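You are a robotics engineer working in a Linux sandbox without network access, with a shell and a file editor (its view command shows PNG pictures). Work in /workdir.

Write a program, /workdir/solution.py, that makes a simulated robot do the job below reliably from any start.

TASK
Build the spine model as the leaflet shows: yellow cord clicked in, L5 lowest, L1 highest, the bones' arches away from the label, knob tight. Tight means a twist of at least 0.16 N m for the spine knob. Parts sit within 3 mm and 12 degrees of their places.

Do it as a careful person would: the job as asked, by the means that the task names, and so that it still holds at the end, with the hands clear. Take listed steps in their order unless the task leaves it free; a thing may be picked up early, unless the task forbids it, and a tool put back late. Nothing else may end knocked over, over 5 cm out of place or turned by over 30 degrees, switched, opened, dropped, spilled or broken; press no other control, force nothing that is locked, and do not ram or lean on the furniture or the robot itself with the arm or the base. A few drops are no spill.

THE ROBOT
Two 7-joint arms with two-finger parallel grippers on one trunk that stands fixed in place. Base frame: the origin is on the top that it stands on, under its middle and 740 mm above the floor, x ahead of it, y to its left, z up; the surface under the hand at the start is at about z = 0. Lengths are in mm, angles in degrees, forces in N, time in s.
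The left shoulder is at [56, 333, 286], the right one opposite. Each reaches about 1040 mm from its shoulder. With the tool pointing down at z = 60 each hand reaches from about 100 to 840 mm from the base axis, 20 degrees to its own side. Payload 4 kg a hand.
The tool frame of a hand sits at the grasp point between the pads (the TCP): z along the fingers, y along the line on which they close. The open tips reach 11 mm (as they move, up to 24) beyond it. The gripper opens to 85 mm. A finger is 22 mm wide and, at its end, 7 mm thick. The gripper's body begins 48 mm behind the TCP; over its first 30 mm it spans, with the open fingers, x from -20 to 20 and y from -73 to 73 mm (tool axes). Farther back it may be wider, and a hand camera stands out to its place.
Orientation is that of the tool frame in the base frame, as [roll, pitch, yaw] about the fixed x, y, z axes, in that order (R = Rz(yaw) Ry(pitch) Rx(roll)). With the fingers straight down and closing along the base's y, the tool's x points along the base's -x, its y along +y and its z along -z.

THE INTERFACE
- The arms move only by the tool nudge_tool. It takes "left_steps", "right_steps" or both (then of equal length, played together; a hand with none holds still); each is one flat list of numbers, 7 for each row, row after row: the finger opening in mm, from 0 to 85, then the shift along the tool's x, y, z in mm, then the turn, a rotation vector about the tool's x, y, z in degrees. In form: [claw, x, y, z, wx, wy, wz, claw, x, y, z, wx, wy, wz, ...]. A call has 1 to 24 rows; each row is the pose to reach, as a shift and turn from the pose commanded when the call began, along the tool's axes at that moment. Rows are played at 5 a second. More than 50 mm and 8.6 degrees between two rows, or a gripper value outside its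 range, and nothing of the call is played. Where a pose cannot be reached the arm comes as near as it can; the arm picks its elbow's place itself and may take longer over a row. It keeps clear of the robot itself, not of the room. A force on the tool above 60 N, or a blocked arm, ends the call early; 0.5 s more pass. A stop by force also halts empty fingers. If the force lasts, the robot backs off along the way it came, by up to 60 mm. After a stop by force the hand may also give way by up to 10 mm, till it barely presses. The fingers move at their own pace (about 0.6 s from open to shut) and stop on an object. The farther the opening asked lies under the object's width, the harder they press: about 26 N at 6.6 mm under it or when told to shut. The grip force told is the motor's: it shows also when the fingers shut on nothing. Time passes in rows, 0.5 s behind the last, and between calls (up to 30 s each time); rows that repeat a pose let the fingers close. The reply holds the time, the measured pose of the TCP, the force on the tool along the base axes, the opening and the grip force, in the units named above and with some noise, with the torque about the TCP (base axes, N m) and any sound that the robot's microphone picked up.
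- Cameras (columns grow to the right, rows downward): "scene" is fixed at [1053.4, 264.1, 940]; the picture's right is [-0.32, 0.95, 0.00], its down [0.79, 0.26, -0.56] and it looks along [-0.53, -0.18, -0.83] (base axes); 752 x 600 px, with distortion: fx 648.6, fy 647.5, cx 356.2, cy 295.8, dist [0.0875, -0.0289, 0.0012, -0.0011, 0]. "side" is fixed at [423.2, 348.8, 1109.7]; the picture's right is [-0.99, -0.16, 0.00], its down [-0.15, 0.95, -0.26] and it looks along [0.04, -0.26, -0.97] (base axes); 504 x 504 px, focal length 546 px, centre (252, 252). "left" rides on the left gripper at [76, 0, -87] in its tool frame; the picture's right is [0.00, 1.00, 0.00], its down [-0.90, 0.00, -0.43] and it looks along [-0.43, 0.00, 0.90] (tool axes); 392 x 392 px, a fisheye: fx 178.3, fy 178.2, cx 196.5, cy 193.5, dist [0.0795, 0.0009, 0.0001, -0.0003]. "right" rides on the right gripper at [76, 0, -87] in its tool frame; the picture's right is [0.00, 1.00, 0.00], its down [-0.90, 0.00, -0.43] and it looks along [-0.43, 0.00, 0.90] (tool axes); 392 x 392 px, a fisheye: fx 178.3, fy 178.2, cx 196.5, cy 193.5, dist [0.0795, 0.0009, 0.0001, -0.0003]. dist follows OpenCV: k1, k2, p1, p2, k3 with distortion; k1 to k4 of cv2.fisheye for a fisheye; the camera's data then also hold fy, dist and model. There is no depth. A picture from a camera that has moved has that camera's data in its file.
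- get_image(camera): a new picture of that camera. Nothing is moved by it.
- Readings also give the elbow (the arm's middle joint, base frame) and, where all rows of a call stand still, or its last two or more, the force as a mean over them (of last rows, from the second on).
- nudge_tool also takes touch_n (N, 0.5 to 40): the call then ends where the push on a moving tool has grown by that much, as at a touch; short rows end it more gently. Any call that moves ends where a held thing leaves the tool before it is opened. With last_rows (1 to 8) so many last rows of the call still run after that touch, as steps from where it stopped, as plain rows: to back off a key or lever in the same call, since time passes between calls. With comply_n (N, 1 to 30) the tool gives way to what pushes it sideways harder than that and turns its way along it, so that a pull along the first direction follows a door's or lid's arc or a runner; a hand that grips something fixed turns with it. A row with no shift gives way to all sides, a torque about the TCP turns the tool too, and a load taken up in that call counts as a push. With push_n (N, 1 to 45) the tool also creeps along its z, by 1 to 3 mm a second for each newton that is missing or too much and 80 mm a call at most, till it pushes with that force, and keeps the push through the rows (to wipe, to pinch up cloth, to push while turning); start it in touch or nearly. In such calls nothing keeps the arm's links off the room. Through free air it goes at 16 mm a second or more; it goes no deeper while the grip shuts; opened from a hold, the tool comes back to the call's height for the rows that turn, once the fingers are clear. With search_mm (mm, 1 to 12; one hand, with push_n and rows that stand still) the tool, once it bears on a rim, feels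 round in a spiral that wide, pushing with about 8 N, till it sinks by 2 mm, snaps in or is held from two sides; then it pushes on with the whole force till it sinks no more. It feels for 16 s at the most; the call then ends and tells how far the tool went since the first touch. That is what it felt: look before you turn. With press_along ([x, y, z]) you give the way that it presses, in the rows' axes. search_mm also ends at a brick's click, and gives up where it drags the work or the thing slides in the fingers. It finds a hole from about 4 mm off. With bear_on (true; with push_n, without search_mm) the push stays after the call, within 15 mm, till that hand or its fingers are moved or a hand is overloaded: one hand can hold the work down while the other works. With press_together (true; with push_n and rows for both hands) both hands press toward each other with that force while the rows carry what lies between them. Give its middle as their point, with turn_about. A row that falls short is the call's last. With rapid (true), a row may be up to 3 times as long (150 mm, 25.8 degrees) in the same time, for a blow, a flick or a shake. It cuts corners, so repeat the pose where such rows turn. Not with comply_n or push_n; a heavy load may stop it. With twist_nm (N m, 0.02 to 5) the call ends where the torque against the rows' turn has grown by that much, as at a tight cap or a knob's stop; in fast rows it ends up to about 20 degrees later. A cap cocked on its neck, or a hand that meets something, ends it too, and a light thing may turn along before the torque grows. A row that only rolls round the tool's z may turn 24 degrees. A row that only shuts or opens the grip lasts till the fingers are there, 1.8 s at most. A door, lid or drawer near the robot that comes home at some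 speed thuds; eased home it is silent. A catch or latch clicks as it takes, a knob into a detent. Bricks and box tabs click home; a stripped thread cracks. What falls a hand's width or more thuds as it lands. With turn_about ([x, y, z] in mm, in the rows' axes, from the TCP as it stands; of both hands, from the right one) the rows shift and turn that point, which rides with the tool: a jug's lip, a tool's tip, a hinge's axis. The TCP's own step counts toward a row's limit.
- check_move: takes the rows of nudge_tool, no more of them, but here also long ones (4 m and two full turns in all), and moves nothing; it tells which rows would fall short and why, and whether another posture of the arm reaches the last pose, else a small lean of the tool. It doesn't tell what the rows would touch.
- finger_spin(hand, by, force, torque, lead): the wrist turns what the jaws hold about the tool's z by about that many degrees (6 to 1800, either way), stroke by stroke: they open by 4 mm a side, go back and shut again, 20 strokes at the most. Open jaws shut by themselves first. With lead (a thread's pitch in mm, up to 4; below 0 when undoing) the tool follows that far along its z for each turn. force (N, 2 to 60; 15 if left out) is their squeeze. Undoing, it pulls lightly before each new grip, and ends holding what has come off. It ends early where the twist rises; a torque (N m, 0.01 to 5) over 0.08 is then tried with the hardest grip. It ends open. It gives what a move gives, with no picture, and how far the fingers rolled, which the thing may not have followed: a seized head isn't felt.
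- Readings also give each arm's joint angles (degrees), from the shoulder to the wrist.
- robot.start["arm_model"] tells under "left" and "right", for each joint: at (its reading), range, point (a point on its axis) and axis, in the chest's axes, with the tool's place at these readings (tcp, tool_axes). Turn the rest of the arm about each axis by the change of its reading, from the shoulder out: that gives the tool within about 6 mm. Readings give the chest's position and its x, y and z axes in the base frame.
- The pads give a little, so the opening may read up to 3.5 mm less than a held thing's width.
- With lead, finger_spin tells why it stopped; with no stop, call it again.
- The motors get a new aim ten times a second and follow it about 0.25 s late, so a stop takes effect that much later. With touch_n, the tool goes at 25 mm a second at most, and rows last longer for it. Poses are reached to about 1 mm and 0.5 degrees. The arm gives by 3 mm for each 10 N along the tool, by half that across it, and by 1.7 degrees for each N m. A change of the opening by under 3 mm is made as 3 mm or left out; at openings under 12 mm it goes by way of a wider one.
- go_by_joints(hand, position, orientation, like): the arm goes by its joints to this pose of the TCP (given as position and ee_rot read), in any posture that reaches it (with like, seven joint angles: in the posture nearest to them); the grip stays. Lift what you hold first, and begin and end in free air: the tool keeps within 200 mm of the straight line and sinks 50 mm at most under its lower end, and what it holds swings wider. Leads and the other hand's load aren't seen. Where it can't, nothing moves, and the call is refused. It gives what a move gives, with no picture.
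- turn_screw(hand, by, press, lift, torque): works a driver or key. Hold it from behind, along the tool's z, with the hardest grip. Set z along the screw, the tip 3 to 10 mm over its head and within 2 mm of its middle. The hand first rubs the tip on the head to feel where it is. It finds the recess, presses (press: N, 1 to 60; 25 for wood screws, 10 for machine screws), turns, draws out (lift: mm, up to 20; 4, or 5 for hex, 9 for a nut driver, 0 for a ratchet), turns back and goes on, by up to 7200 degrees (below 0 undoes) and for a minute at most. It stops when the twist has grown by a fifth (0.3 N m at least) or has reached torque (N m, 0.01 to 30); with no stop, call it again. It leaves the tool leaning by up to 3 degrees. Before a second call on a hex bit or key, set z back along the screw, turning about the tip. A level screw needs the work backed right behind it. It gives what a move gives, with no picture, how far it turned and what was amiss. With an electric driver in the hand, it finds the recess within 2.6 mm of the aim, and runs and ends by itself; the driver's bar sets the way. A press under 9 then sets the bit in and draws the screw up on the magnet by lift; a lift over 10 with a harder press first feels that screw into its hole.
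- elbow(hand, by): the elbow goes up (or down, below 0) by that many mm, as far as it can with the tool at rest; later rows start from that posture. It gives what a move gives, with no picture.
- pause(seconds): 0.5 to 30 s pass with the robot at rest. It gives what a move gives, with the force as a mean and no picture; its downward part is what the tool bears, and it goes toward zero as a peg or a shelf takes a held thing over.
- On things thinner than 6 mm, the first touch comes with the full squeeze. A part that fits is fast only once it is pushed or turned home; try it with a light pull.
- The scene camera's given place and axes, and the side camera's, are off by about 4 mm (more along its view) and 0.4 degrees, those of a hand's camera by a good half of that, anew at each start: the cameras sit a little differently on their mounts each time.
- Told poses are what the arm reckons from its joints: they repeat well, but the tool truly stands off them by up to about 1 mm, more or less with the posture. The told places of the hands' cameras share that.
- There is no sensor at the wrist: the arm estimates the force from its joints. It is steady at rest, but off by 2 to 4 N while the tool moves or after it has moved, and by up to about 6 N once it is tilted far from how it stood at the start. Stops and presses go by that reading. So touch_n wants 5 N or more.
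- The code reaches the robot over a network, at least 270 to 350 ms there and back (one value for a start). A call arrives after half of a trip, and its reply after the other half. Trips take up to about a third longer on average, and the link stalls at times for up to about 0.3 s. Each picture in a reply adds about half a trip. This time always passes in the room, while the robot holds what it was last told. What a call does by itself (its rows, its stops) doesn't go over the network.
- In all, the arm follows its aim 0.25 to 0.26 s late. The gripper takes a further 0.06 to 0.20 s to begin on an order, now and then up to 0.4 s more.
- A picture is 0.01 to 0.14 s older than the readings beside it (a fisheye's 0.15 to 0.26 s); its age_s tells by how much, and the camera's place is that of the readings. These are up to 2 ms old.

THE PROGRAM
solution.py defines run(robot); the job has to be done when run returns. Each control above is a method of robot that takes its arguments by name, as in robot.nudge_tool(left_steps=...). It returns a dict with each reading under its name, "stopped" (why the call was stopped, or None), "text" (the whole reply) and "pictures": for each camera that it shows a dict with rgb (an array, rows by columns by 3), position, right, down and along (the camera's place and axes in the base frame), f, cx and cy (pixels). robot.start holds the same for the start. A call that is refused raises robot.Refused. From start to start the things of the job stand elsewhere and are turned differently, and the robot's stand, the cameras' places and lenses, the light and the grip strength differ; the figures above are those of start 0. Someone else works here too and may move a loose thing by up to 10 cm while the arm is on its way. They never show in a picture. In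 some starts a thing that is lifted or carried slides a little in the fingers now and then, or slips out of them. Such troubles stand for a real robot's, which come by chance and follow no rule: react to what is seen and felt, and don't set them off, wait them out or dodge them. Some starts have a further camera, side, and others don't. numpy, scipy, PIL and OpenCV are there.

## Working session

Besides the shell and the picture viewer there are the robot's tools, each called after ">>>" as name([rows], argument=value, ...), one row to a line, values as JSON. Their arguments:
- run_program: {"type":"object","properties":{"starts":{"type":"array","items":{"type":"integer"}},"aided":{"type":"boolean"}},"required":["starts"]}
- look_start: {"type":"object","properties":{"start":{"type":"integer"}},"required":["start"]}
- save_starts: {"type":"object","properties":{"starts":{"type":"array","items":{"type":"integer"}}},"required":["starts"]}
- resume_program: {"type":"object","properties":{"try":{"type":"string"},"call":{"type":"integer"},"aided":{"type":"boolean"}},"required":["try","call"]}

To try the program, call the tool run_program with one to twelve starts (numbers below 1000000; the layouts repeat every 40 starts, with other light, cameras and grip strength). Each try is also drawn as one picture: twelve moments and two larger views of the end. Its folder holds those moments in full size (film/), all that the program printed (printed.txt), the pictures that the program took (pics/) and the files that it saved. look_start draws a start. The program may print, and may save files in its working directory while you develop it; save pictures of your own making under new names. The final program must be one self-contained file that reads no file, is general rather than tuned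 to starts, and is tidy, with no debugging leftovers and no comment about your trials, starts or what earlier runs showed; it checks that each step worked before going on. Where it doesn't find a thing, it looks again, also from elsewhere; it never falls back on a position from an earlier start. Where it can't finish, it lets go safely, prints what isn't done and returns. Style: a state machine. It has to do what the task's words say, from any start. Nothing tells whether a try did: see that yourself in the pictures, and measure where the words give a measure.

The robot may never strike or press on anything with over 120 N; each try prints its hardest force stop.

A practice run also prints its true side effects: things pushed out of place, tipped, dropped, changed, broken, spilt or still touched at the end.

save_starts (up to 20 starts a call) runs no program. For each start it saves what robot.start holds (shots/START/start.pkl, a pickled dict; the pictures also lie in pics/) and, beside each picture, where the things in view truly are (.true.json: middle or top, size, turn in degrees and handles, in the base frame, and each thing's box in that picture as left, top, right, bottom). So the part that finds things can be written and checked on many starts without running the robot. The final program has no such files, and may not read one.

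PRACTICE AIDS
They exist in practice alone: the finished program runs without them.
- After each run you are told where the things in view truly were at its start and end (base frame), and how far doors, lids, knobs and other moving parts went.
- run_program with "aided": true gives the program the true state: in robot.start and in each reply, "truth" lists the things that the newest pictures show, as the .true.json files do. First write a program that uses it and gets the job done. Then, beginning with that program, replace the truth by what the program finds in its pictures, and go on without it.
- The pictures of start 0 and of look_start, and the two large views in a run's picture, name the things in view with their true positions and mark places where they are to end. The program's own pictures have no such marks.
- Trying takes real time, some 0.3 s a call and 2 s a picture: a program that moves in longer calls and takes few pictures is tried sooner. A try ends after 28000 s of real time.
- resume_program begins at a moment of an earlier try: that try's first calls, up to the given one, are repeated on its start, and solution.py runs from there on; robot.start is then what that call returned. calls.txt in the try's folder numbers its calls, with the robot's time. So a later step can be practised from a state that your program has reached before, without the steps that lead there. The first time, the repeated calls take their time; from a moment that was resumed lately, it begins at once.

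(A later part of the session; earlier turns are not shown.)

```bash
kill -- -$(cat /tmp/bash_jobs.1000/f5e73f1fda64/pid) 2>/dev/null; cd /workdir; ls; wc -l src/*.py; cat src/10_motion.py
```

```text
__pycache__
dev.py
lib0.py
lib1.py
pics
runs
shots
solution.py
src
start0
stats.py
v
  211 src/10_motion.py
   77 src/20_picture.py
   94 src/30_fit.py
  182 src/40_shapes.py
   10 src/45_measures.py
  118 src/50_find.py
  225 src/60_plan.py
  917 total
"""Builds the spine model: finds the parts with the hand cameras and threads them on in the leaflet's order."""
from enum import Enum, auto

import cv2
import numpy as np
from scipy import ndimage
from scipy.optimize import least_squares, linear_sum_assignment
from scipy.spatial import distance
from scipy.spatial.transform import Rotation

UP = np.array([0.0, 0.0, 1.0])
FINGERS_DOWN = np.diag([-1.0, 1.0, -1.0])
TRAVEL_Z = 305.0


def turn(axis, degrees):
    return Rotation.from_euler(axis, degrees, degrees=True).as_matrix()


def heading(degrees):
    return np.array([np.cos(np.radians(degrees)), np.sin(np.radians(degrees)), 0.0])


def bearing(vector):
    return float(np.degrees(np.arctan2(vector[1], vector[0])))


def wrap(degrees, period=360.0):
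    return (degrees + period / 2) % period - period / 2


def at(point, z):
    return np.array([point[0], point[1], z], float)


def apart(a, b):
    return float(np.hypot(a[0] - b[0], a[1] - b[1]))


class Setback(Exception):
    """A step did not work; the state machine decides how to go on."""


class Pose:
    """A tool pose. The camera looks along yaw; a positive tilt swings the fingers that way."""

    def __init__(self, p, yaw, tilt=0.0):
        self.p, self.yaw, self.tilt = np.array(p, float), float(yaw), float(tilt)
        self.R = turn("z", yaw) @ turn("y", -tilt) @ FINGERS_DOWN

    def moved(self, shift):
        return Pose(self.p + shift, self.yaw, self.tilt)

    def level(self, z):
        return Pose(at(self.p, z), self.yaw, self.tilt)

    def back(self, distance):
        return self.moved(-distance * self.R[:, 2])


def line(a, b, step=45.0):
    n = int(np.ceil(max(np.linalg.norm(b.p - a.p) / step, np.hypot(b.yaw - a.yaw, b.tilt - a.tilt) / 8.2, 1)))
    return [Pose(a.p + t * (b.p - a.p), a.yaw + t * (b.yaw - a.yaw), a.tilt + t * (b.tilt - a.tilt))
            for t in np.arange(1, n + 1) / n]


class Arm:
    """One arm. Keeps track of the commanded pose and plays paths as rows."""

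    def __init__(self, robot, name):
        self.robot, self.name = robot, name
        self.sign = 1 if name == "left" else -1
        model = robot.start["arm_model"][name]
        joints = np.array(model["point"]) + robot.start["chest position"]
        self.shoulder = at(joints[0], joints[1][2])
        self.upper_arm, self.forearm = np.linalg.norm(joints[[3, 5]] - joints[[1, 3]], axis=1)
        self.span = self.upper_arm + self.forearm - 8
        self.hand_length = np.linalg.norm(np.array(model["tcp"]) - model["point"][5])
        self.reply = robot.start
        self.opening = 85.0
        self.mount = np.zeros(6)
        self.parked = False
        self.adopt()

    def read(self, name):
        return np.array(self.reply[f"{self.name}_{name}"], float)

    def measured(self):
        return self.read("position"), turn("xyz", self.read("ee_rot"))

    def adopt(self):
        """Takes the measured pose as the commanded one."""
        p, self.R = self.measured()
        yaw = bearing(self.R[:, 1]) - 90
        tilt = np.degrees(np.arctan2(self.R[:, 2] @ heading(yaw), -self.R[2, 2]))
        roll = 155 - self.read("joint angles")[6]
        expected = bearing(p - self.shoulder) + self.sign * roll
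        self.pose = Pose(p, expected + wrap(yaw - expected), tilt)

    def roll(self, pose):
        """How far the wrist is wound: 0 with the camera toward the shoulder, usable up to about 320."""
        return self.sign * (pose.yaw - bearing(pose.p - self.shoulder))

    def wound(self, pose):
        """The same pose with its yaw on the turn that the wrist can take."""
        roll = self.roll(pose)
        return Pose(pose.p, pose.yaw + self.sign * (wrap(roll - 150) + 150 - roll), pose.tilt)

    def wrist(self, pose):
        return pose.back(self.hand_length).p

    def stretch(self, pose):
        return float(np.linalg.norm(self.wrist(pose) - self.shoulder))

    def reaches(self, pose):
        return self.stretch(pose) < self.span - 3 and apart(self.wrist(pose), self.shoulder) > 225

    def links(self, pose):
        """Points along the upper arm and the forearm, with the elbow somewhat short of its highest."""
        length, wrist = self.stretch(pose), self.wrist(pose)
        way = (wrist - self.shoulder) / length
        along = (length ** 2 + self.upper_arm ** 2 - self.forearm ** 2) / (2 * length)
        rise = (UP - way[2] * way) / np.linalg.norm(UP - way[2] * way)
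        elbow = self.shoulder + along * way + 0.7 * np.sqrt(max(self.upper_arm ** 2 - along ** 2, 0)) * rise
        return np.r_[np.linspace(self.shoulder, elbow, 14)[3:], np.linspace(elbow, wrist, 12)]

    def above(self, pose, z=TRAVEL_Z):
        """The pose raised to z, drawn toward the shoulder as far as the reach demands."""
        pose = pose.level(z)
        inward = -heading(bearing(pose.p - self.shoulder))
        for _ in range(80):
            if self.stretch(pose) < self.span - 12:
                break
            pose = pose.moved(5 * inward)
        return pose

    def arc(self, a, b):
        """A swing about the shoulder."""
        ends = np.array([[apart(q.p, self.shoulder), bearing(q.p - self.shoulder), q.p[2], q.yaw, q.tilt]
                         for q in (a, b)])
        change = ends[1] - ends[0]
        length = np.linalg.norm([change[0], np.radians(change[1]) * ends[:, 0].max(), change[2]])
        n = int(np.ceil(max(length / 45, np.hypot(change[3], change[4]) / 8.2, 1)))
        steps = [ends[0] + t * change for t in np.arange(1, n + 1) / n]
        return [Pose(at(self.shoulder, z) + r * heading(az), yaw, tilt) for r, az, z, yaw, tilt in steps]

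    def route(self, a, b):
        """Up to travel height, across, and down to b."""
        top_a = self.above(a, max(a.p[2], TRAVEL_Z))
        top_b = self.above(b, max(b.p[2], TRAVEL_Z))
        path = line(a, top_a) if np.linalg.norm(top_a.p - a.p) > 3 else []
        path += self.arc(top_a, top_b)
        return path + (line(top_b, b) if np.linalg.norm(top_b.p - b.p) > 0.1 else [])

    def rows(self, path):
        rows = []
        for q in path:
            spin = Rotation.from_matrix(self.R.T @ q.R).as_rotvec(degrees=True)
            rows += [self.opening, *(self.R.T @ (q.p - self.pose.p)), *spin]
        return {f"{self.name}_steps": [float(v) for v in rows]}

    def can(self, path):
        """Asks the robot whether the arm can follow the path from where it is."""
        if len(path) > 24:
            path = [path[int(round(i))] for i in np.linspace(0, len(path) - 1, 25)[1:]]
        try:
            return "fall short" not in self.robot.check_move(**self.rows(path))["text"]
        except self.robot.Refused:
            return False

    def follow(self, path, opening=None, rest=1, **options):
        """Plays a path. Returns False where it ended early."""
        if opening is not None:
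            self.opening = float(opening)
        path = list(path) + [path[-1]] * rest
        self.parked = False
        for first in range(0, len(path), 24):
            part = path[first:first + 24]
            self.reply = self.robot.nudge_tool(**self.rows(part), **options)
            if self.reply["stopped"] or "out of reach" in self.reply["text"] or "push_n" in options:
                self.adopt()
                return False
            self.pose, self.R = part[-1], part[-1].R
        return True

    def go(self, pose, step=45.0, **options):
        return self.follow(line(self.pose, pose, step), **options)

    def move(self, path, **options):
        if not self.follow(path, **options):
            raise Setback(f"the {self.name} arm did not get where it was sent")

    def travel(self, pose, **options):
        self.move(self.route(self.pose, pose), **options)

    def park(self):
        """Swings the arm out to its own side, clear of the table."""
        if not self.parked:
            self.travel(Pose(at(self.shoulder, 360) + 470 * heading(self.sign * 62), self.sign * 212))
            self.parked = True

    def grip(self, opening):
        self.follow([self.pose], opening=opening, rest=2)
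        return self.width()

    def width(self):
        return float(self.read("gripper_width"))

    def look(self):
        picture = self.robot.get_image(camera=self.name)["pictures"][self.name]
        return Picture(picture, self.mount, self.width())
```

```bash
cd /workdir; cat src/20_picture.py src/30_fit.py
```

```text
def ramp(values, none, full):
    return np.clip((values - none) / (full - none), 0, 1)


class Picture:
    """A hand camera's picture, with its lens, its corrected mount and colours relative to the table."""

    def __init__(self, data, mount, opening=85.0):
        self.data = data
        self.rgb = np.asarray(data["rgb"], np.float32)
        self.focal = np.array([data["f"], data.get("fy", data["f"])])
        self.centre = np.array([data["cx"], data["cy"]])
        self.remount(mount)
        pixels = np.dstack(np.meshgrid(np.arange(self.rgb.shape[1]), np.arange(self.rgb.shape[0])))
        du, dv = np.moveaxis(pixels - self.centre, 2, 0)
        past_fingers = (dv < 5 + 0.2 * opening) | ((np.abs(du) < 0.66 * opening) & (dv < 1.2 * opening))
        self.clear = ndimage.binary_erosion(self.rgb.max(2) > 6, iterations=3) & past_fingers
        rays = self.rays(pixels)
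        ground = self.position - rays * (self.position[2] / np.minimum(rays[..., 2:], -0.05))
        on_table = self.clear & (np.abs(ground[..., 0] - 520) < 520) & (np.abs(ground[..., 1]) < 340)
        smooth = cv2.GaussianBlur(self.rgb, (0, 0), 0.6)
        log = np.log(smooth + 6)
        colour = np.dstack([log[..., 0] - log[..., 1], log[..., 2] - log[..., 1], log[..., 1]])
        sample = colour[on_table if on_table.sum() > 500 else self.clear]
        warmth = sample[:, 0] - sample[:, 1]
        table = np.median(sample[warmth > np.percentile(warmth, 90) - 0.2], axis=0)
        self.brightness = float(np.exp(table[2]))
        self.red, self.blue, light = np.moveaxis(colour - table, 2, 0).astype(np.float32)
        cool = self.blue - self.red
        bright = ramp(light, 0.0, np.clip(0.6 * np.log(261 / self.brightness), 0.05, 0.2))
        clipped_blue = ramp(smooth[..., 2], 225, 245) * ramp(smooth[..., 2] - smooth[..., 0], 8, 24)
        self.looks = {
            "wood": ramp(cool, 0.3, 0.15) * ramp(cool, -0.3, -0.18),
            "pale": ramp(cool, 0.12, 0.28) * bright,
            "blue": np.maximum(ramp(cool, 0.38, 0.56), clipped_blue) * bright,
            "dark": ramp(cool, 0.12, 0.26) * ramp(light, 0.22, 0.02),
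            "cream": ramp(cool, 0.45, 0.35) * ramp(light, -0.05, 0.2),
            "brass": ramp(cool, 0.35, 0.15),
            "yellow": ramp(self.blue, -0.12, -0.3),
            "dull": ramp(light, 0.3, 0.0),
        }

    def remount(self, mount):
        axes = np.array([self.data["right"], self.data["down"], self.data["along"]]).T
        self.position = self.data["position"] + axes @ mount[:3]
        self.axes = axes @ Rotation.from_rotvec(mount[3:], degrees=True).as_matrix()

    def bend(self, angle):
        k = self.data["dist"]
        a2 = angle * angle
        return angle * (1 + a2 * (k[0] + a2 * (k[1] + a2 * (k[2] + a2 * k[3]))))

    def project(self, points):
        d = (points - self.position) @ self.axes
        r = np.hypot(d[..., 0], d[..., 1]) + 1e-9
        return self.centre + self.focal * d[..., :2] * (self.bend(np.arctan2(r, d[..., 2])) / r)[..., None]

    def rays(self, pixels):
        d = (np.asarray(pixels, float) - self.centre) / self.focal
        r = np.hypot(d[..., 0], d[..., 1]) + 1e-9
        angles = np.linspace(0, 1.6, 400)
        angle = np.interp(r, self.bend(angles), angles)
        return np.concatenate([d * (np.sin(angle) / r)[..., None], np.cos(angle)[..., None]], -1) @ self.axes.T

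    def sample(self, image, points):
        uv = self.project(points)
        return ndimage.map_coordinates(image, [uv[..., 1], uv[..., 0]], order=1)

    def sees(self, points):
        return self.sample(self.clear.astype(np.float32), points) > 0.99

    def steepness(self, point):
        """1 for a point straight under the camera, 0 for one level with it."""
        d = self.position - point
        return float(d[2] / np.linalg.norm(d))


class Place:
    """Where a part is: the foot of its hole and its orientation."""

    def __init__(self, p, yaw=0.0, R=None):
        self.p = np.array(p, float)
        self.R = turn("z", yaw) if R is None else R
        self.yaw = bearing(self.R[:, 0] - np.cross(UP, self.R[:, 1]))
        self.lean = float(np.degrees(np.arccos(min(self.R[2, 2], 1.0))))

    def __call__(self, local):
        return self.p + np.asarray(local, float) @ self.R.T

    def moved(self, motion, pivot=None):
        """Shifted by motion[:3] and turned about the pivot by the rotation vector motion[3:]."""
        pivot = self.p if pivot is None else pivot
        spin = Rotation.from_rotvec(motion[3:], degrees=True).as_matrix()
        return Place(pivot + motion[:3] + spin @ (self.p - pivot), R=spin @ self.R)


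ON_TABLE = np.eye(6)[[0, 1, 5]] * [[4.0], [4.0], [5.0]]


def find_edges(picture, image, points, normals, tangents, reach):
    """Looks along each normal for the place where the image falls most steeply."""
    start = picture.project(points)
    along = picture.project(points + 0.3 * tangents) - start
    across = np.stack([along[:, 1], -along[:, 0]], 1)
    across /= np.linalg.norm(across, axis=1, keepdims=True) + 1e-9
    outward = picture.project(points + 0.3 * normals) - start
    across *= np.where((across * outward).sum(1) < 0, -1, 1)[:, None]
    steps = np.arange(-reach - 1.5, reach + 1.51, 0.25)
    uv = start[:, None] + steps[:, None] * across[:, None]
    profile = ndimage.map_coordinates(image, [uv[..., 1], uv[..., 0]], order=1, mode="nearest")
    fall = np.maximum(-4 * ndimage.gaussian_filter1d(profile, 1.5, axis=1, order=1, mode="nearest"), 0)
    best = np.argmax(fall * np.exp(-0.5 * (steps / reach) ** 2) * (np.abs(steps) <= reach), axis=1)
    strength = fall[np.arange(len(best)), best]
    near = np.abs(steps - steps[best][:, None]) <= 1.5
    mass = near * np.maximum(fall - 0.55 * strength[:, None], 0) + 1e-9
    offset = (mass * steps).sum(1) / mass.sum(1)
    return start + offset[:, None] * across, across, strength


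class Fit:
    """Moves a shape until its outline lies on a picture's edges.

    Each of the freedoms is a motion of the size that is to be expected.
    share tells how much of the outline ends up on an edge."""

    def __init__(self, picture, shape, place, freedoms=ON_TABLE, reaches=(3.5, 2.5, 1.5), pivot=None):
        self.picture = picture
        image, held = shape.image(picture), pivot is not None
        x = np.zeros(len(freedoms) + 1)

        def misses(y):
            return self.misses(place.moved(y[:-1] @ freedoms, pivot), 0.1 * y[-1])

        for reach in reaches:
            now = place.moved(x[:-1] @ freedoms, pivot)
            self.local, normals, tangents = shape.outline(now.R.T @ (picture.position - now.p), held)
            self.edge, self.across, strength = find_edges(picture, image, now(self.local), normals @ now.R.T,
                                                          tangents @ now.R.T, reach)
            firm = np.clip(strength / (0.08 * picture.brightness) - 0.25, 0, 1)
            for _ in range(3):
                miss = misses(x)
                slope = np.stack([(misses(x + 0.01 * e) - miss) / 0.01 for e in np.eye(len(x))], 1)
                self.weight = firm / (1 + (miss / (0.3 * reach)) ** 2)
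                x -= np.linalg.solve(slope.T @ (self.weight[:, None] * slope) + 0.2 * np.eye(len(x)),
                                     slope.T @ (self.weight * miss) + 0.2 * x)
        self.place, self.swell = place.moved(x[:-1] @ freedoms, pivot), 0.1 * x[-1]
        self.share = float(np.mean((np.abs(misses(x)) < 0.7) & (firm > 0.2)))

    def misses(self, place, swell):
        return ((self.picture.project(place(self.local)) - self.edge) * self.across).sum(1) + swell


def agree(groups, mount=None):
    """One place on the table for each group of fits; given a camera mount, that is solved for too."""
    def misses(x):
        rows = [x[:6] / [3, 3, 3, 0.4, 0.4, 0.4] * 0.5, 0.1 * x[6:]]
        for fits, y in zip(groups, x[6:].reshape(-1, 4)):
            place = fits[0].place.moved(y[:3] @ ON_TABLE)
            for fit in fits:
                if mount is not None:
                    fit.picture.remount(x[:6])
                rows.append(np.sqrt(fit.weight) * fit.misses(place, y[3]))
        return np.concatenate(rows)

    x = np.zeros(6 + 4 * len(groups))
    x[:6] = 0 if mount is None else mount
    x = least_squares(misses, x, loss="soft_l1", f_scale=0.4, diff_step=None, max_nfev=25).x
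    scatter = float(np.median(np.abs(misses(x)[len(x):])))
    return [fits[0].place.moved(y[:3] @ ON_TABLE) for fits, y in zip(groups, x[6:].reshape(-1, 4))], x[:6], scatter
```

```bash
cd /workdir; cat src/40_shapes.py src/45_measures.py src/50_find.py
```

```text
def oval(width, depth, z=0.0, y=0.0, power=2.4, count=16):
    """Points and outward normals of a level, rounded oval."""
    t = (np.arange(count) + 0.5) * 2 * np.pi / count
    half = np.array([width, depth]) / 2
    xy = half * d / (np.abs(d) ** power).sum(1, keepdims=True) ** (1 / power)
    normal = np.sign(xy) * np.abs(xy / half) ** (power - 1) / half
    normal /= np.linalg.norm(normal, axis=1, keepdims=True)
    return np.c_[xy + [0, y], np.full(count, z)], np.c_[normal, np.zeros(count)]


def ring(*args, **options):
    return oval(*args, **options)[0]


def circle(diameter, z=0.0, count=16):
    return ring(diameter, diameter, z, power=2, count=count)


def oblong(width, depth, z, y=0.0, count=7):
    """Points and outward normals on the sides of a level rectangle."""
    rows = []
    for side in (-1, 1):
        rows += [(t * width, y + side * depth / 2, z, 0, side, 0) for t in np.linspace(-0.35, 0.35, count)]
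        rows += [(side * width / 2, y + t * depth, z, side, 0, 0) for t in np.linspace(-0.25, 0.25, 5)]
    return np.array(rows, float)[:, :3], np.array(rows, float)[:, 3:]


def mirrored(*points):
    return np.array([(side * x, y, z) for x, y, z in points for side in (-1, 1)], float)


def column(low, high):
    return np.arange(low, high + 1, 7.0)[:, None] * UP


def silhouette(eye, upper, lower):
    """The outermost points of two level ovals as seen from the eye, and which of them face away from it."""
    flat = [eye + (points - eye) * eye[2] / (eye[2] - points[:, 2:]) for points, _ in (upper, lower)]
    outer = ((flat[0] - flat[1]) * upper[1]).sum(1, keepdims=True) > 0
    points, normals = np.where(outer, upper[0], lower[0]), np.where(outer, upper[1], lower[1])
    return points, normals, ((eye - points) * normals).sum(1) < 0.08 * eye[2]


class Shape:
    """A kind of thing. Its origin is under its hole and its local +y is its back.

    probes: (look, weight, points) by which it is known; around: points of the table beside it;
    solid: points that the hand has to keep clear of; period: the turn after which it looks the same."""

    period = 360.0
    middle = np.zeros(3)

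    def image(self, picture):
        return picture.rgb[..., 2]

    def hole(self):
        points, normals = oblong(10.6, 7.6, self.height)
        return points, -normals

    def outline(self, eye, held):
        points, normals = (np.concatenate(side) for side in zip(*self.edges(eye, held)))
        return points, normals, np.cross(UP, normals)


class Disc(Shape):
    name, height, radius, period = "disc", 9.0, 25.0, 180.0
    probes = [("blue", 1.0, ring(35, 21, 9))]
    around = ring(60, 44)
    solid = np.r_[ring(49, 33, 9, count=24), ring(25, 16, 9, count=8)]

    def edges(self, eye, held):
        points, normals, far = silhouette(eye, *(oval(48.8, 32.7, z, power=2.45, count=48) for z in (9, 0)))
        return [(points[far | held], normals[far | held]), self.hole()]


class Vertebra(Shape):
    height, radius = 24.0, 48.0
    middle = np.array([0.0, 25.0, 0.0])
    around = np.r_[np.roll(ring(68, 48), -7, axis=0)[:10],
                   mirrored((35, 15, 0), (33, 44, 0), (22, 56, 0), (14, 66, 0))]
    arch = np.r_[mirrored((13, 22, 20), (13, 30, 20), (7, 40, 20), (22, 27, 20), (18, 38, 26)),
                 [[0, 46, 18], [0, 52, 18]]]
    probes = [("pale", 1.0, ring(34, 22, 24, count=12)), ("pale", 1.2, arch),
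              ("dull", 0.3, np.array([[0.0, 27.0, 20.0]]))]

    def __init__(self, level, span, tip_colour):
        self.name, self.tip_colour = f"L{level}", np.array(tip_colour)
        self.width, self.depth = 41.1 + 2.9 * level, 31.0 + level
        self.tips = np.r_[mirrored((span - 5, 30, 20)), [[0, 63, 14]]]
        self.solid = np.r_[ring(self.width, self.depth, 24, count=24), ring(25, 16, 24, count=8), self.arch + 3 * UP,
                           mirrored((span, 31, 22), (span - 7, 30, 22), (28, 28, 22), (4, 60, 20)), [[0, 68, 18]]]

    def edges(self, eye, held):
        points, normals, far = silhouette(eye, *(oval(self.width, self.depth, z, power=2.35, count=48)
                                                 for z in (24, 0)))
        front, canal = points[:, 1] < 0.25 * self.depth, np.abs(points[:, 0]) < 7
        free = (front & (far | held)) | (canal & far)
        return [(points[free], normals[free]), self.hole()]


class Sacrum(Shape):
    name, height, radius = "sacrum", 36.0, 45.0
    middle = np.array([0.0, 11.0, 0.0])
    socket = np.array([0.0, 28.0, 36.0])
    probes = [("pale", 1.0, np.r_[ring(72, 46, 36, 11, count=20), mirrored((18, 11, 36))]),
              ("pale", 0.2, np.array([[0.0, -8.0, 36.0], [0.0, 19.0, 36.0]])),
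              ("dull", 0.2, np.array([[0.0, 0.0, 36.0], [0.0, 29.0, 36.0]]))]
    around = ring(104, 72, 0, 11)
    solid = np.r_[ring(89, 56, 33, 11, count=32), ring(45, 28, 36, 11, count=10)]

    def edges(self, eye, held):
        points, normals, far = silhouette(eye, oval(80, 55.4, 36, 11.2, 2.5, 48), oval(89, 55.4, 30.5, 11.2, 2.5, 48))
        rim, outward = oval(12, 12, power=2, count=20)
        return [(points[far], normals[far]), self.hole(), (rim + self.socket, -outward)]


class Knob(Shape):
    name, height, radius, period = "knob", 15.0, 15.0, 0.0
    probes = [("dark", 1.0, circle(20, 15, 12)), ("brass", 0.3, circle(7, 15, 6))]
    around = circle(42)
    solid = circle(30, 15)

    def image(self, picture):
        return picture.rgb[..., 0] + 0.5 * (picture.rgb[..., 1] - picture.rgb[..., 2])

    def edges(self, eye, held):
        points, normals, far = silhouette(eye, *(oval(29, 29, z, power=2, count=24) for z in (15, 0)))
        bore, outward = oval(6.3, 6.3, 15, power=2, count=10)
        return [oval(10.8, 10.8, 15, power=2, count=20), (bore, -outward), (points[far | held], -normals[far | held])]


class Stand(Shape):
    name, height, radius = "stand", 20.0, 62.0
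    stud_top, shoulder = 242.0, 218.0
    probes = [("dark", 1.0, np.r_[circle(104, 20)[:10], circle(56, 20, 8)]),
              ("cream", 0.5, mirrored((6, -42.5, 20), (14, -42.5, 20), (23, -42.5, 20)))]
    around = circle(142, 0, 24)
    solid = np.r_[circle(124, 20, 48), circle(95, 20, 24)]

    def image(self, picture):
        return 2 * (picture.rgb[..., 2] - picture.rgb[..., 0])

    def edges(self, eye, held):
        return [silhouette(eye, *(oval(124, 124, z, power=2, count=72) for z in (20, 0)))[:2]]


class Label(Shape):
    def image(self, picture):
        return picture.rgb[..., 0]

    def edges(self, eye, held):
        return [oblong(56, 12, 20, -42.5, count=15)]


class Cord(Shape):
    name, height, radius, period = "cord", 179.0, 28.0, 0.0
    solid = column(0, 179)
    block = np.r_[circle(56, 26, 24), circle(30, 26, 8)]

    def image(self, picture):
        return 2 * (picture.rgb[..., 1] - picture.rgb[..., 2])

    def outline(self, eye, held):
        toward = heading(bearing(eye))
        side = np.cross(UP, toward)
        rows = [(z * UP + 4.5 * s * side, s * side, UP) for z in np.linspace(12 if held else 36, 150, 14)
                for s in (-1, 1)]
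        for z, way in [(174.5, -toward)] + [(4.5, toward)] * held:
            view = (z * UP - eye) / np.linalg.norm(z * UP - eye)
            out = way - (way @ view) * view
            for angle in np.radians(np.linspace(-40, 40, 5)):
                normal = np.cos(angle) * out / np.linalg.norm(out) + np.sin(angle) * side
                rows.append((z * UP + 4.5 * normal, normal, np.cross(view, normal)))
        return tuple(np.array(rows).transpose(1, 0, 2))


DISC, SACRUM, KNOB, STAND, LABEL, CORD = Disc(), Sacrum(), Knob(), Stand(), Label(), Cord()
VERTEBRAE = [Vertebra(5, 44, (0.02, 0.45)), Vertebra(4, 42, (-0.22, 0.42)), Vertebra(3, 45, (-0.33, -0.06)),
             Vertebra(2, 41, (0.04, -0.14)), Vertebra(1, 37, (0.25, 0.11))]
STEPS = [SACRUM, CORD] + [part for vertebra in VERTEBRAE for part in (DISC, vertebra)] + [DISC, KNOB]
LEAFLET = np.array([(x, share * depth, share * 265) for x in np.linspace(-210, 210, 22) for share in np.linspace(0, 1, 16)
                    for depth in ((134, 193) if abs(x) > 205 else (134,))]
                   + [(x, y, z) for x in (-210, 210) for y in range(20, 194, 20) for z in range(0, min(2 * y, 265), 20)])

HOVER = 45.0
LIFT = 45.0
OVER_STUD = STAND.stud_top + 13
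SOCKET_TOP = STAND.height + SACRUM.height
CORD_SEAT = 44.0


CELL = 4.0
TABLE = np.stack(np.broadcast_arrays(np.arange(-40, 1120, CELL)[:, None], np.arange(-420, 420, CELL), 0.0), -1)


def likeness(picture, shape, spots, yaws):
    """How much each spot and turn looks like the shape, from 0 to 1."""
    turns = np.array([turn("z", yaw) for yaw in yaws])

    def seen(look, local):
        points = spots[:, None, None] + np.einsum("tij,nj->tni", turns, local - shape.middle)
        return picture.sample(picture.looks[look], points)

    inside = sum(share * seen(look, points).mean(-1) for look, share, points in shape.probes)
    beside = np.maximum(seen("wood", shape.around), seen("wood", shape.around + shape.height * UP)).mean(-1)
    return (inside / sum(probe[1] for probe in shape.probes) * beside) ** 1.5


def match(picture, shape, seed, span=12.0):
    """How much the best place near the seed looks like the shape, and that place."""
    centre, yaws = at(seed, 0), np.arange(0, max(shape.period, 1), 15.0)
    for step in (span / 3, span / 9):
        grid = np.arange(-3, 3.1) * step
        spots = np.array([centre + [x, y, 0] for x in grid for y in grid])
        scores = likeness(picture, shape, spots, yaws)
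        best = yaws[np.argmax(scores.max(0))]
        turned = wrap(yaws - best, max(shape.period, 1))
        top = np.maximum(scores - scores.max() + 0.04, 0) * (np.abs(turned) < 40)
        centre, yaw = top.sum(1) @ spots / top.sum(), best + top.sum(0) @ turned / top.sum()
        yaws = yaw + (np.arange(-12, 12.1, 3) if shape.period else np.zeros(1))
    return float(scores.max()), Place(centre - turn("z", yaw) @ shape.middle, yaw)


def shows(picture, shape, spot):
    points = at(spot, shape.height) + circle(2 * shape.radius)
    return picture.steepness(at(spot, 0)) > 0.58 and picture.sees(points).mean() > 0.9


def views_of(pictures, shape, spot):
    """The pictures that show the spot, the steepest view first."""
    return sorted((picture for picture in pictures if shows(picture, shape, spot)),
                  key=lambda picture: -picture.steepness(at(spot, 0)))


def find_all(pictures, shape):
    """Every place that may hold the shape, as (likeness, place), the likeliest first."""
    seeds, sigma = [], shape.radius / CELL / 2
    for picture in pictures:
        points = TABLE + shape.height * UP
        chart = picture.sample(picture.looks[shape.probes[0][0]], points) * picture.sees(points)
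        blobs = ndimage.gaussian_filter(chart, sigma) - ndimage.gaussian_filter(chart, 2.2 * sigma)
        for spot in points[(blobs == ndimage.maximum_filter(blobs, int(3 * sigma))) & (blobs > 0.12)]:
            if shows(picture, shape, spot) and all(apart(spot, other) > 10 for other in seeds):
                seeds.append(spot)
    matches = []
    for seed in seeds:
        pair = [match(picture, shape, seed, 8 + shape.radius / 4) for picture in views_of(pictures, shape, seed)[:2]]
        score, place = max(pair, key=lambda m: m[0])
        matches.append((0.75 * score + 0.25 * min(m[0] for m in pair), place))
    found = []
    for score, place in sorted(matches, key=lambda m: -m[0]):
        if all(apart(place(shape.middle), other(shape.middle)) > shape.radius for _, other in found):
            found.append((score, place))
    return found


def colour_misfit(picture, shape, place):
    """How far the colour of a vertebra's three tips is from that of the shape."""
    points = place(shape.tips[:, None] + np.r_[circle(5, count=6), circle(10, count=8)])
    colours = np.stack([picture.sample(picture.red, points), picture.sample(picture.blue, points)], -1)
    plain = np.array([-0.08, 0.12])
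    way = (shape.tip_colour - plain) / np.linalg.norm(shape.tip_colour - plain)
    along = (colours - plain) @ way
    aside = np.abs((colours - plain) @ [-way[1], way[0]])
    return -float(np.sort(along - 2 * aside, axis=1)[:, -3:].mean())


def find_cord(pictures):
    """How much the likeliest place looks like the cord standing in its block, and that place."""
    def score(spots):
        total, count = 0.0, 0.0
        for picture in pictures:
            shaft, over = spots[..., None, :] + column(42, 178)[::2], spots[..., None, :] + column(200, 214)
            total += (picture.sample(picture.looks["yellow"], shaft) * picture.sees(shaft)).mean(-1)
            total -= 0.3 * picture.sample(picture.looks["yellow"], over).mean(-1)
            count += picture.sees(shaft).mean(-1)
        return total / np.maximum(count, 0.8 * min(len(pictures), 2))

    spots = TABLE.reshape(-1, 3)
    centre = spots[np.argmax(score(spots))]
    spots = centre + np.array([(x, y, 0) for x in range(-6, 7) for y in range(-6, 7)])
    scores = score(spots)
    return float(scores.max()), Place(at(spots[scores > scores.max() - 0.05].mean(0), 6))


def table_chart(pictures, look):
    """A look as the pictures show it on the table, steep views counting most."""
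    total, weights = 0.0, 1e-3
    for picture in pictures:
        weight = picture.sees(TABLE) * (picture.position[2] / np.linalg.norm(TABLE - picture.position, axis=2)) ** 6
        total, weights = total + weight * picture.sample(picture.looks[look], TABLE), weights + weight
    return total / weights


def find_leaflet(pictures):
    """How well the leaflet's front edge shows on the table, and the place of its middle."""
    chart = (table_chart(pictures, "pale") - table_chart(pictures, "wood")).astype(np.float32)
    grid = np.arange(-60, 61) * CELL
    best = (-1.0, None)
    for yaw in np.arange(0, 360, 2.0):
        x, y = (np.add.outer(grid * axis[0], grid * axis[1]) for axis in turn("z", yaw).T[:2])
        face = (np.abs(x) < 208) & (y > 2) & (y < 40)
        table = (np.abs(x) < 235) & (y > -22) & (y < 14) & ((np.abs(x) > 214) | (y < -2))
        scores = cv2.filter2D(chart, -1, (face / face.sum() - table / table.sum()) / 2, borderType=cv2.BORDER_CONSTANT)
        if scores.max() > best[0]:
            best = (float(scores.max()), Place(TABLE.reshape(-1, 3)[scores.argmax()], yaw))
    return best
```

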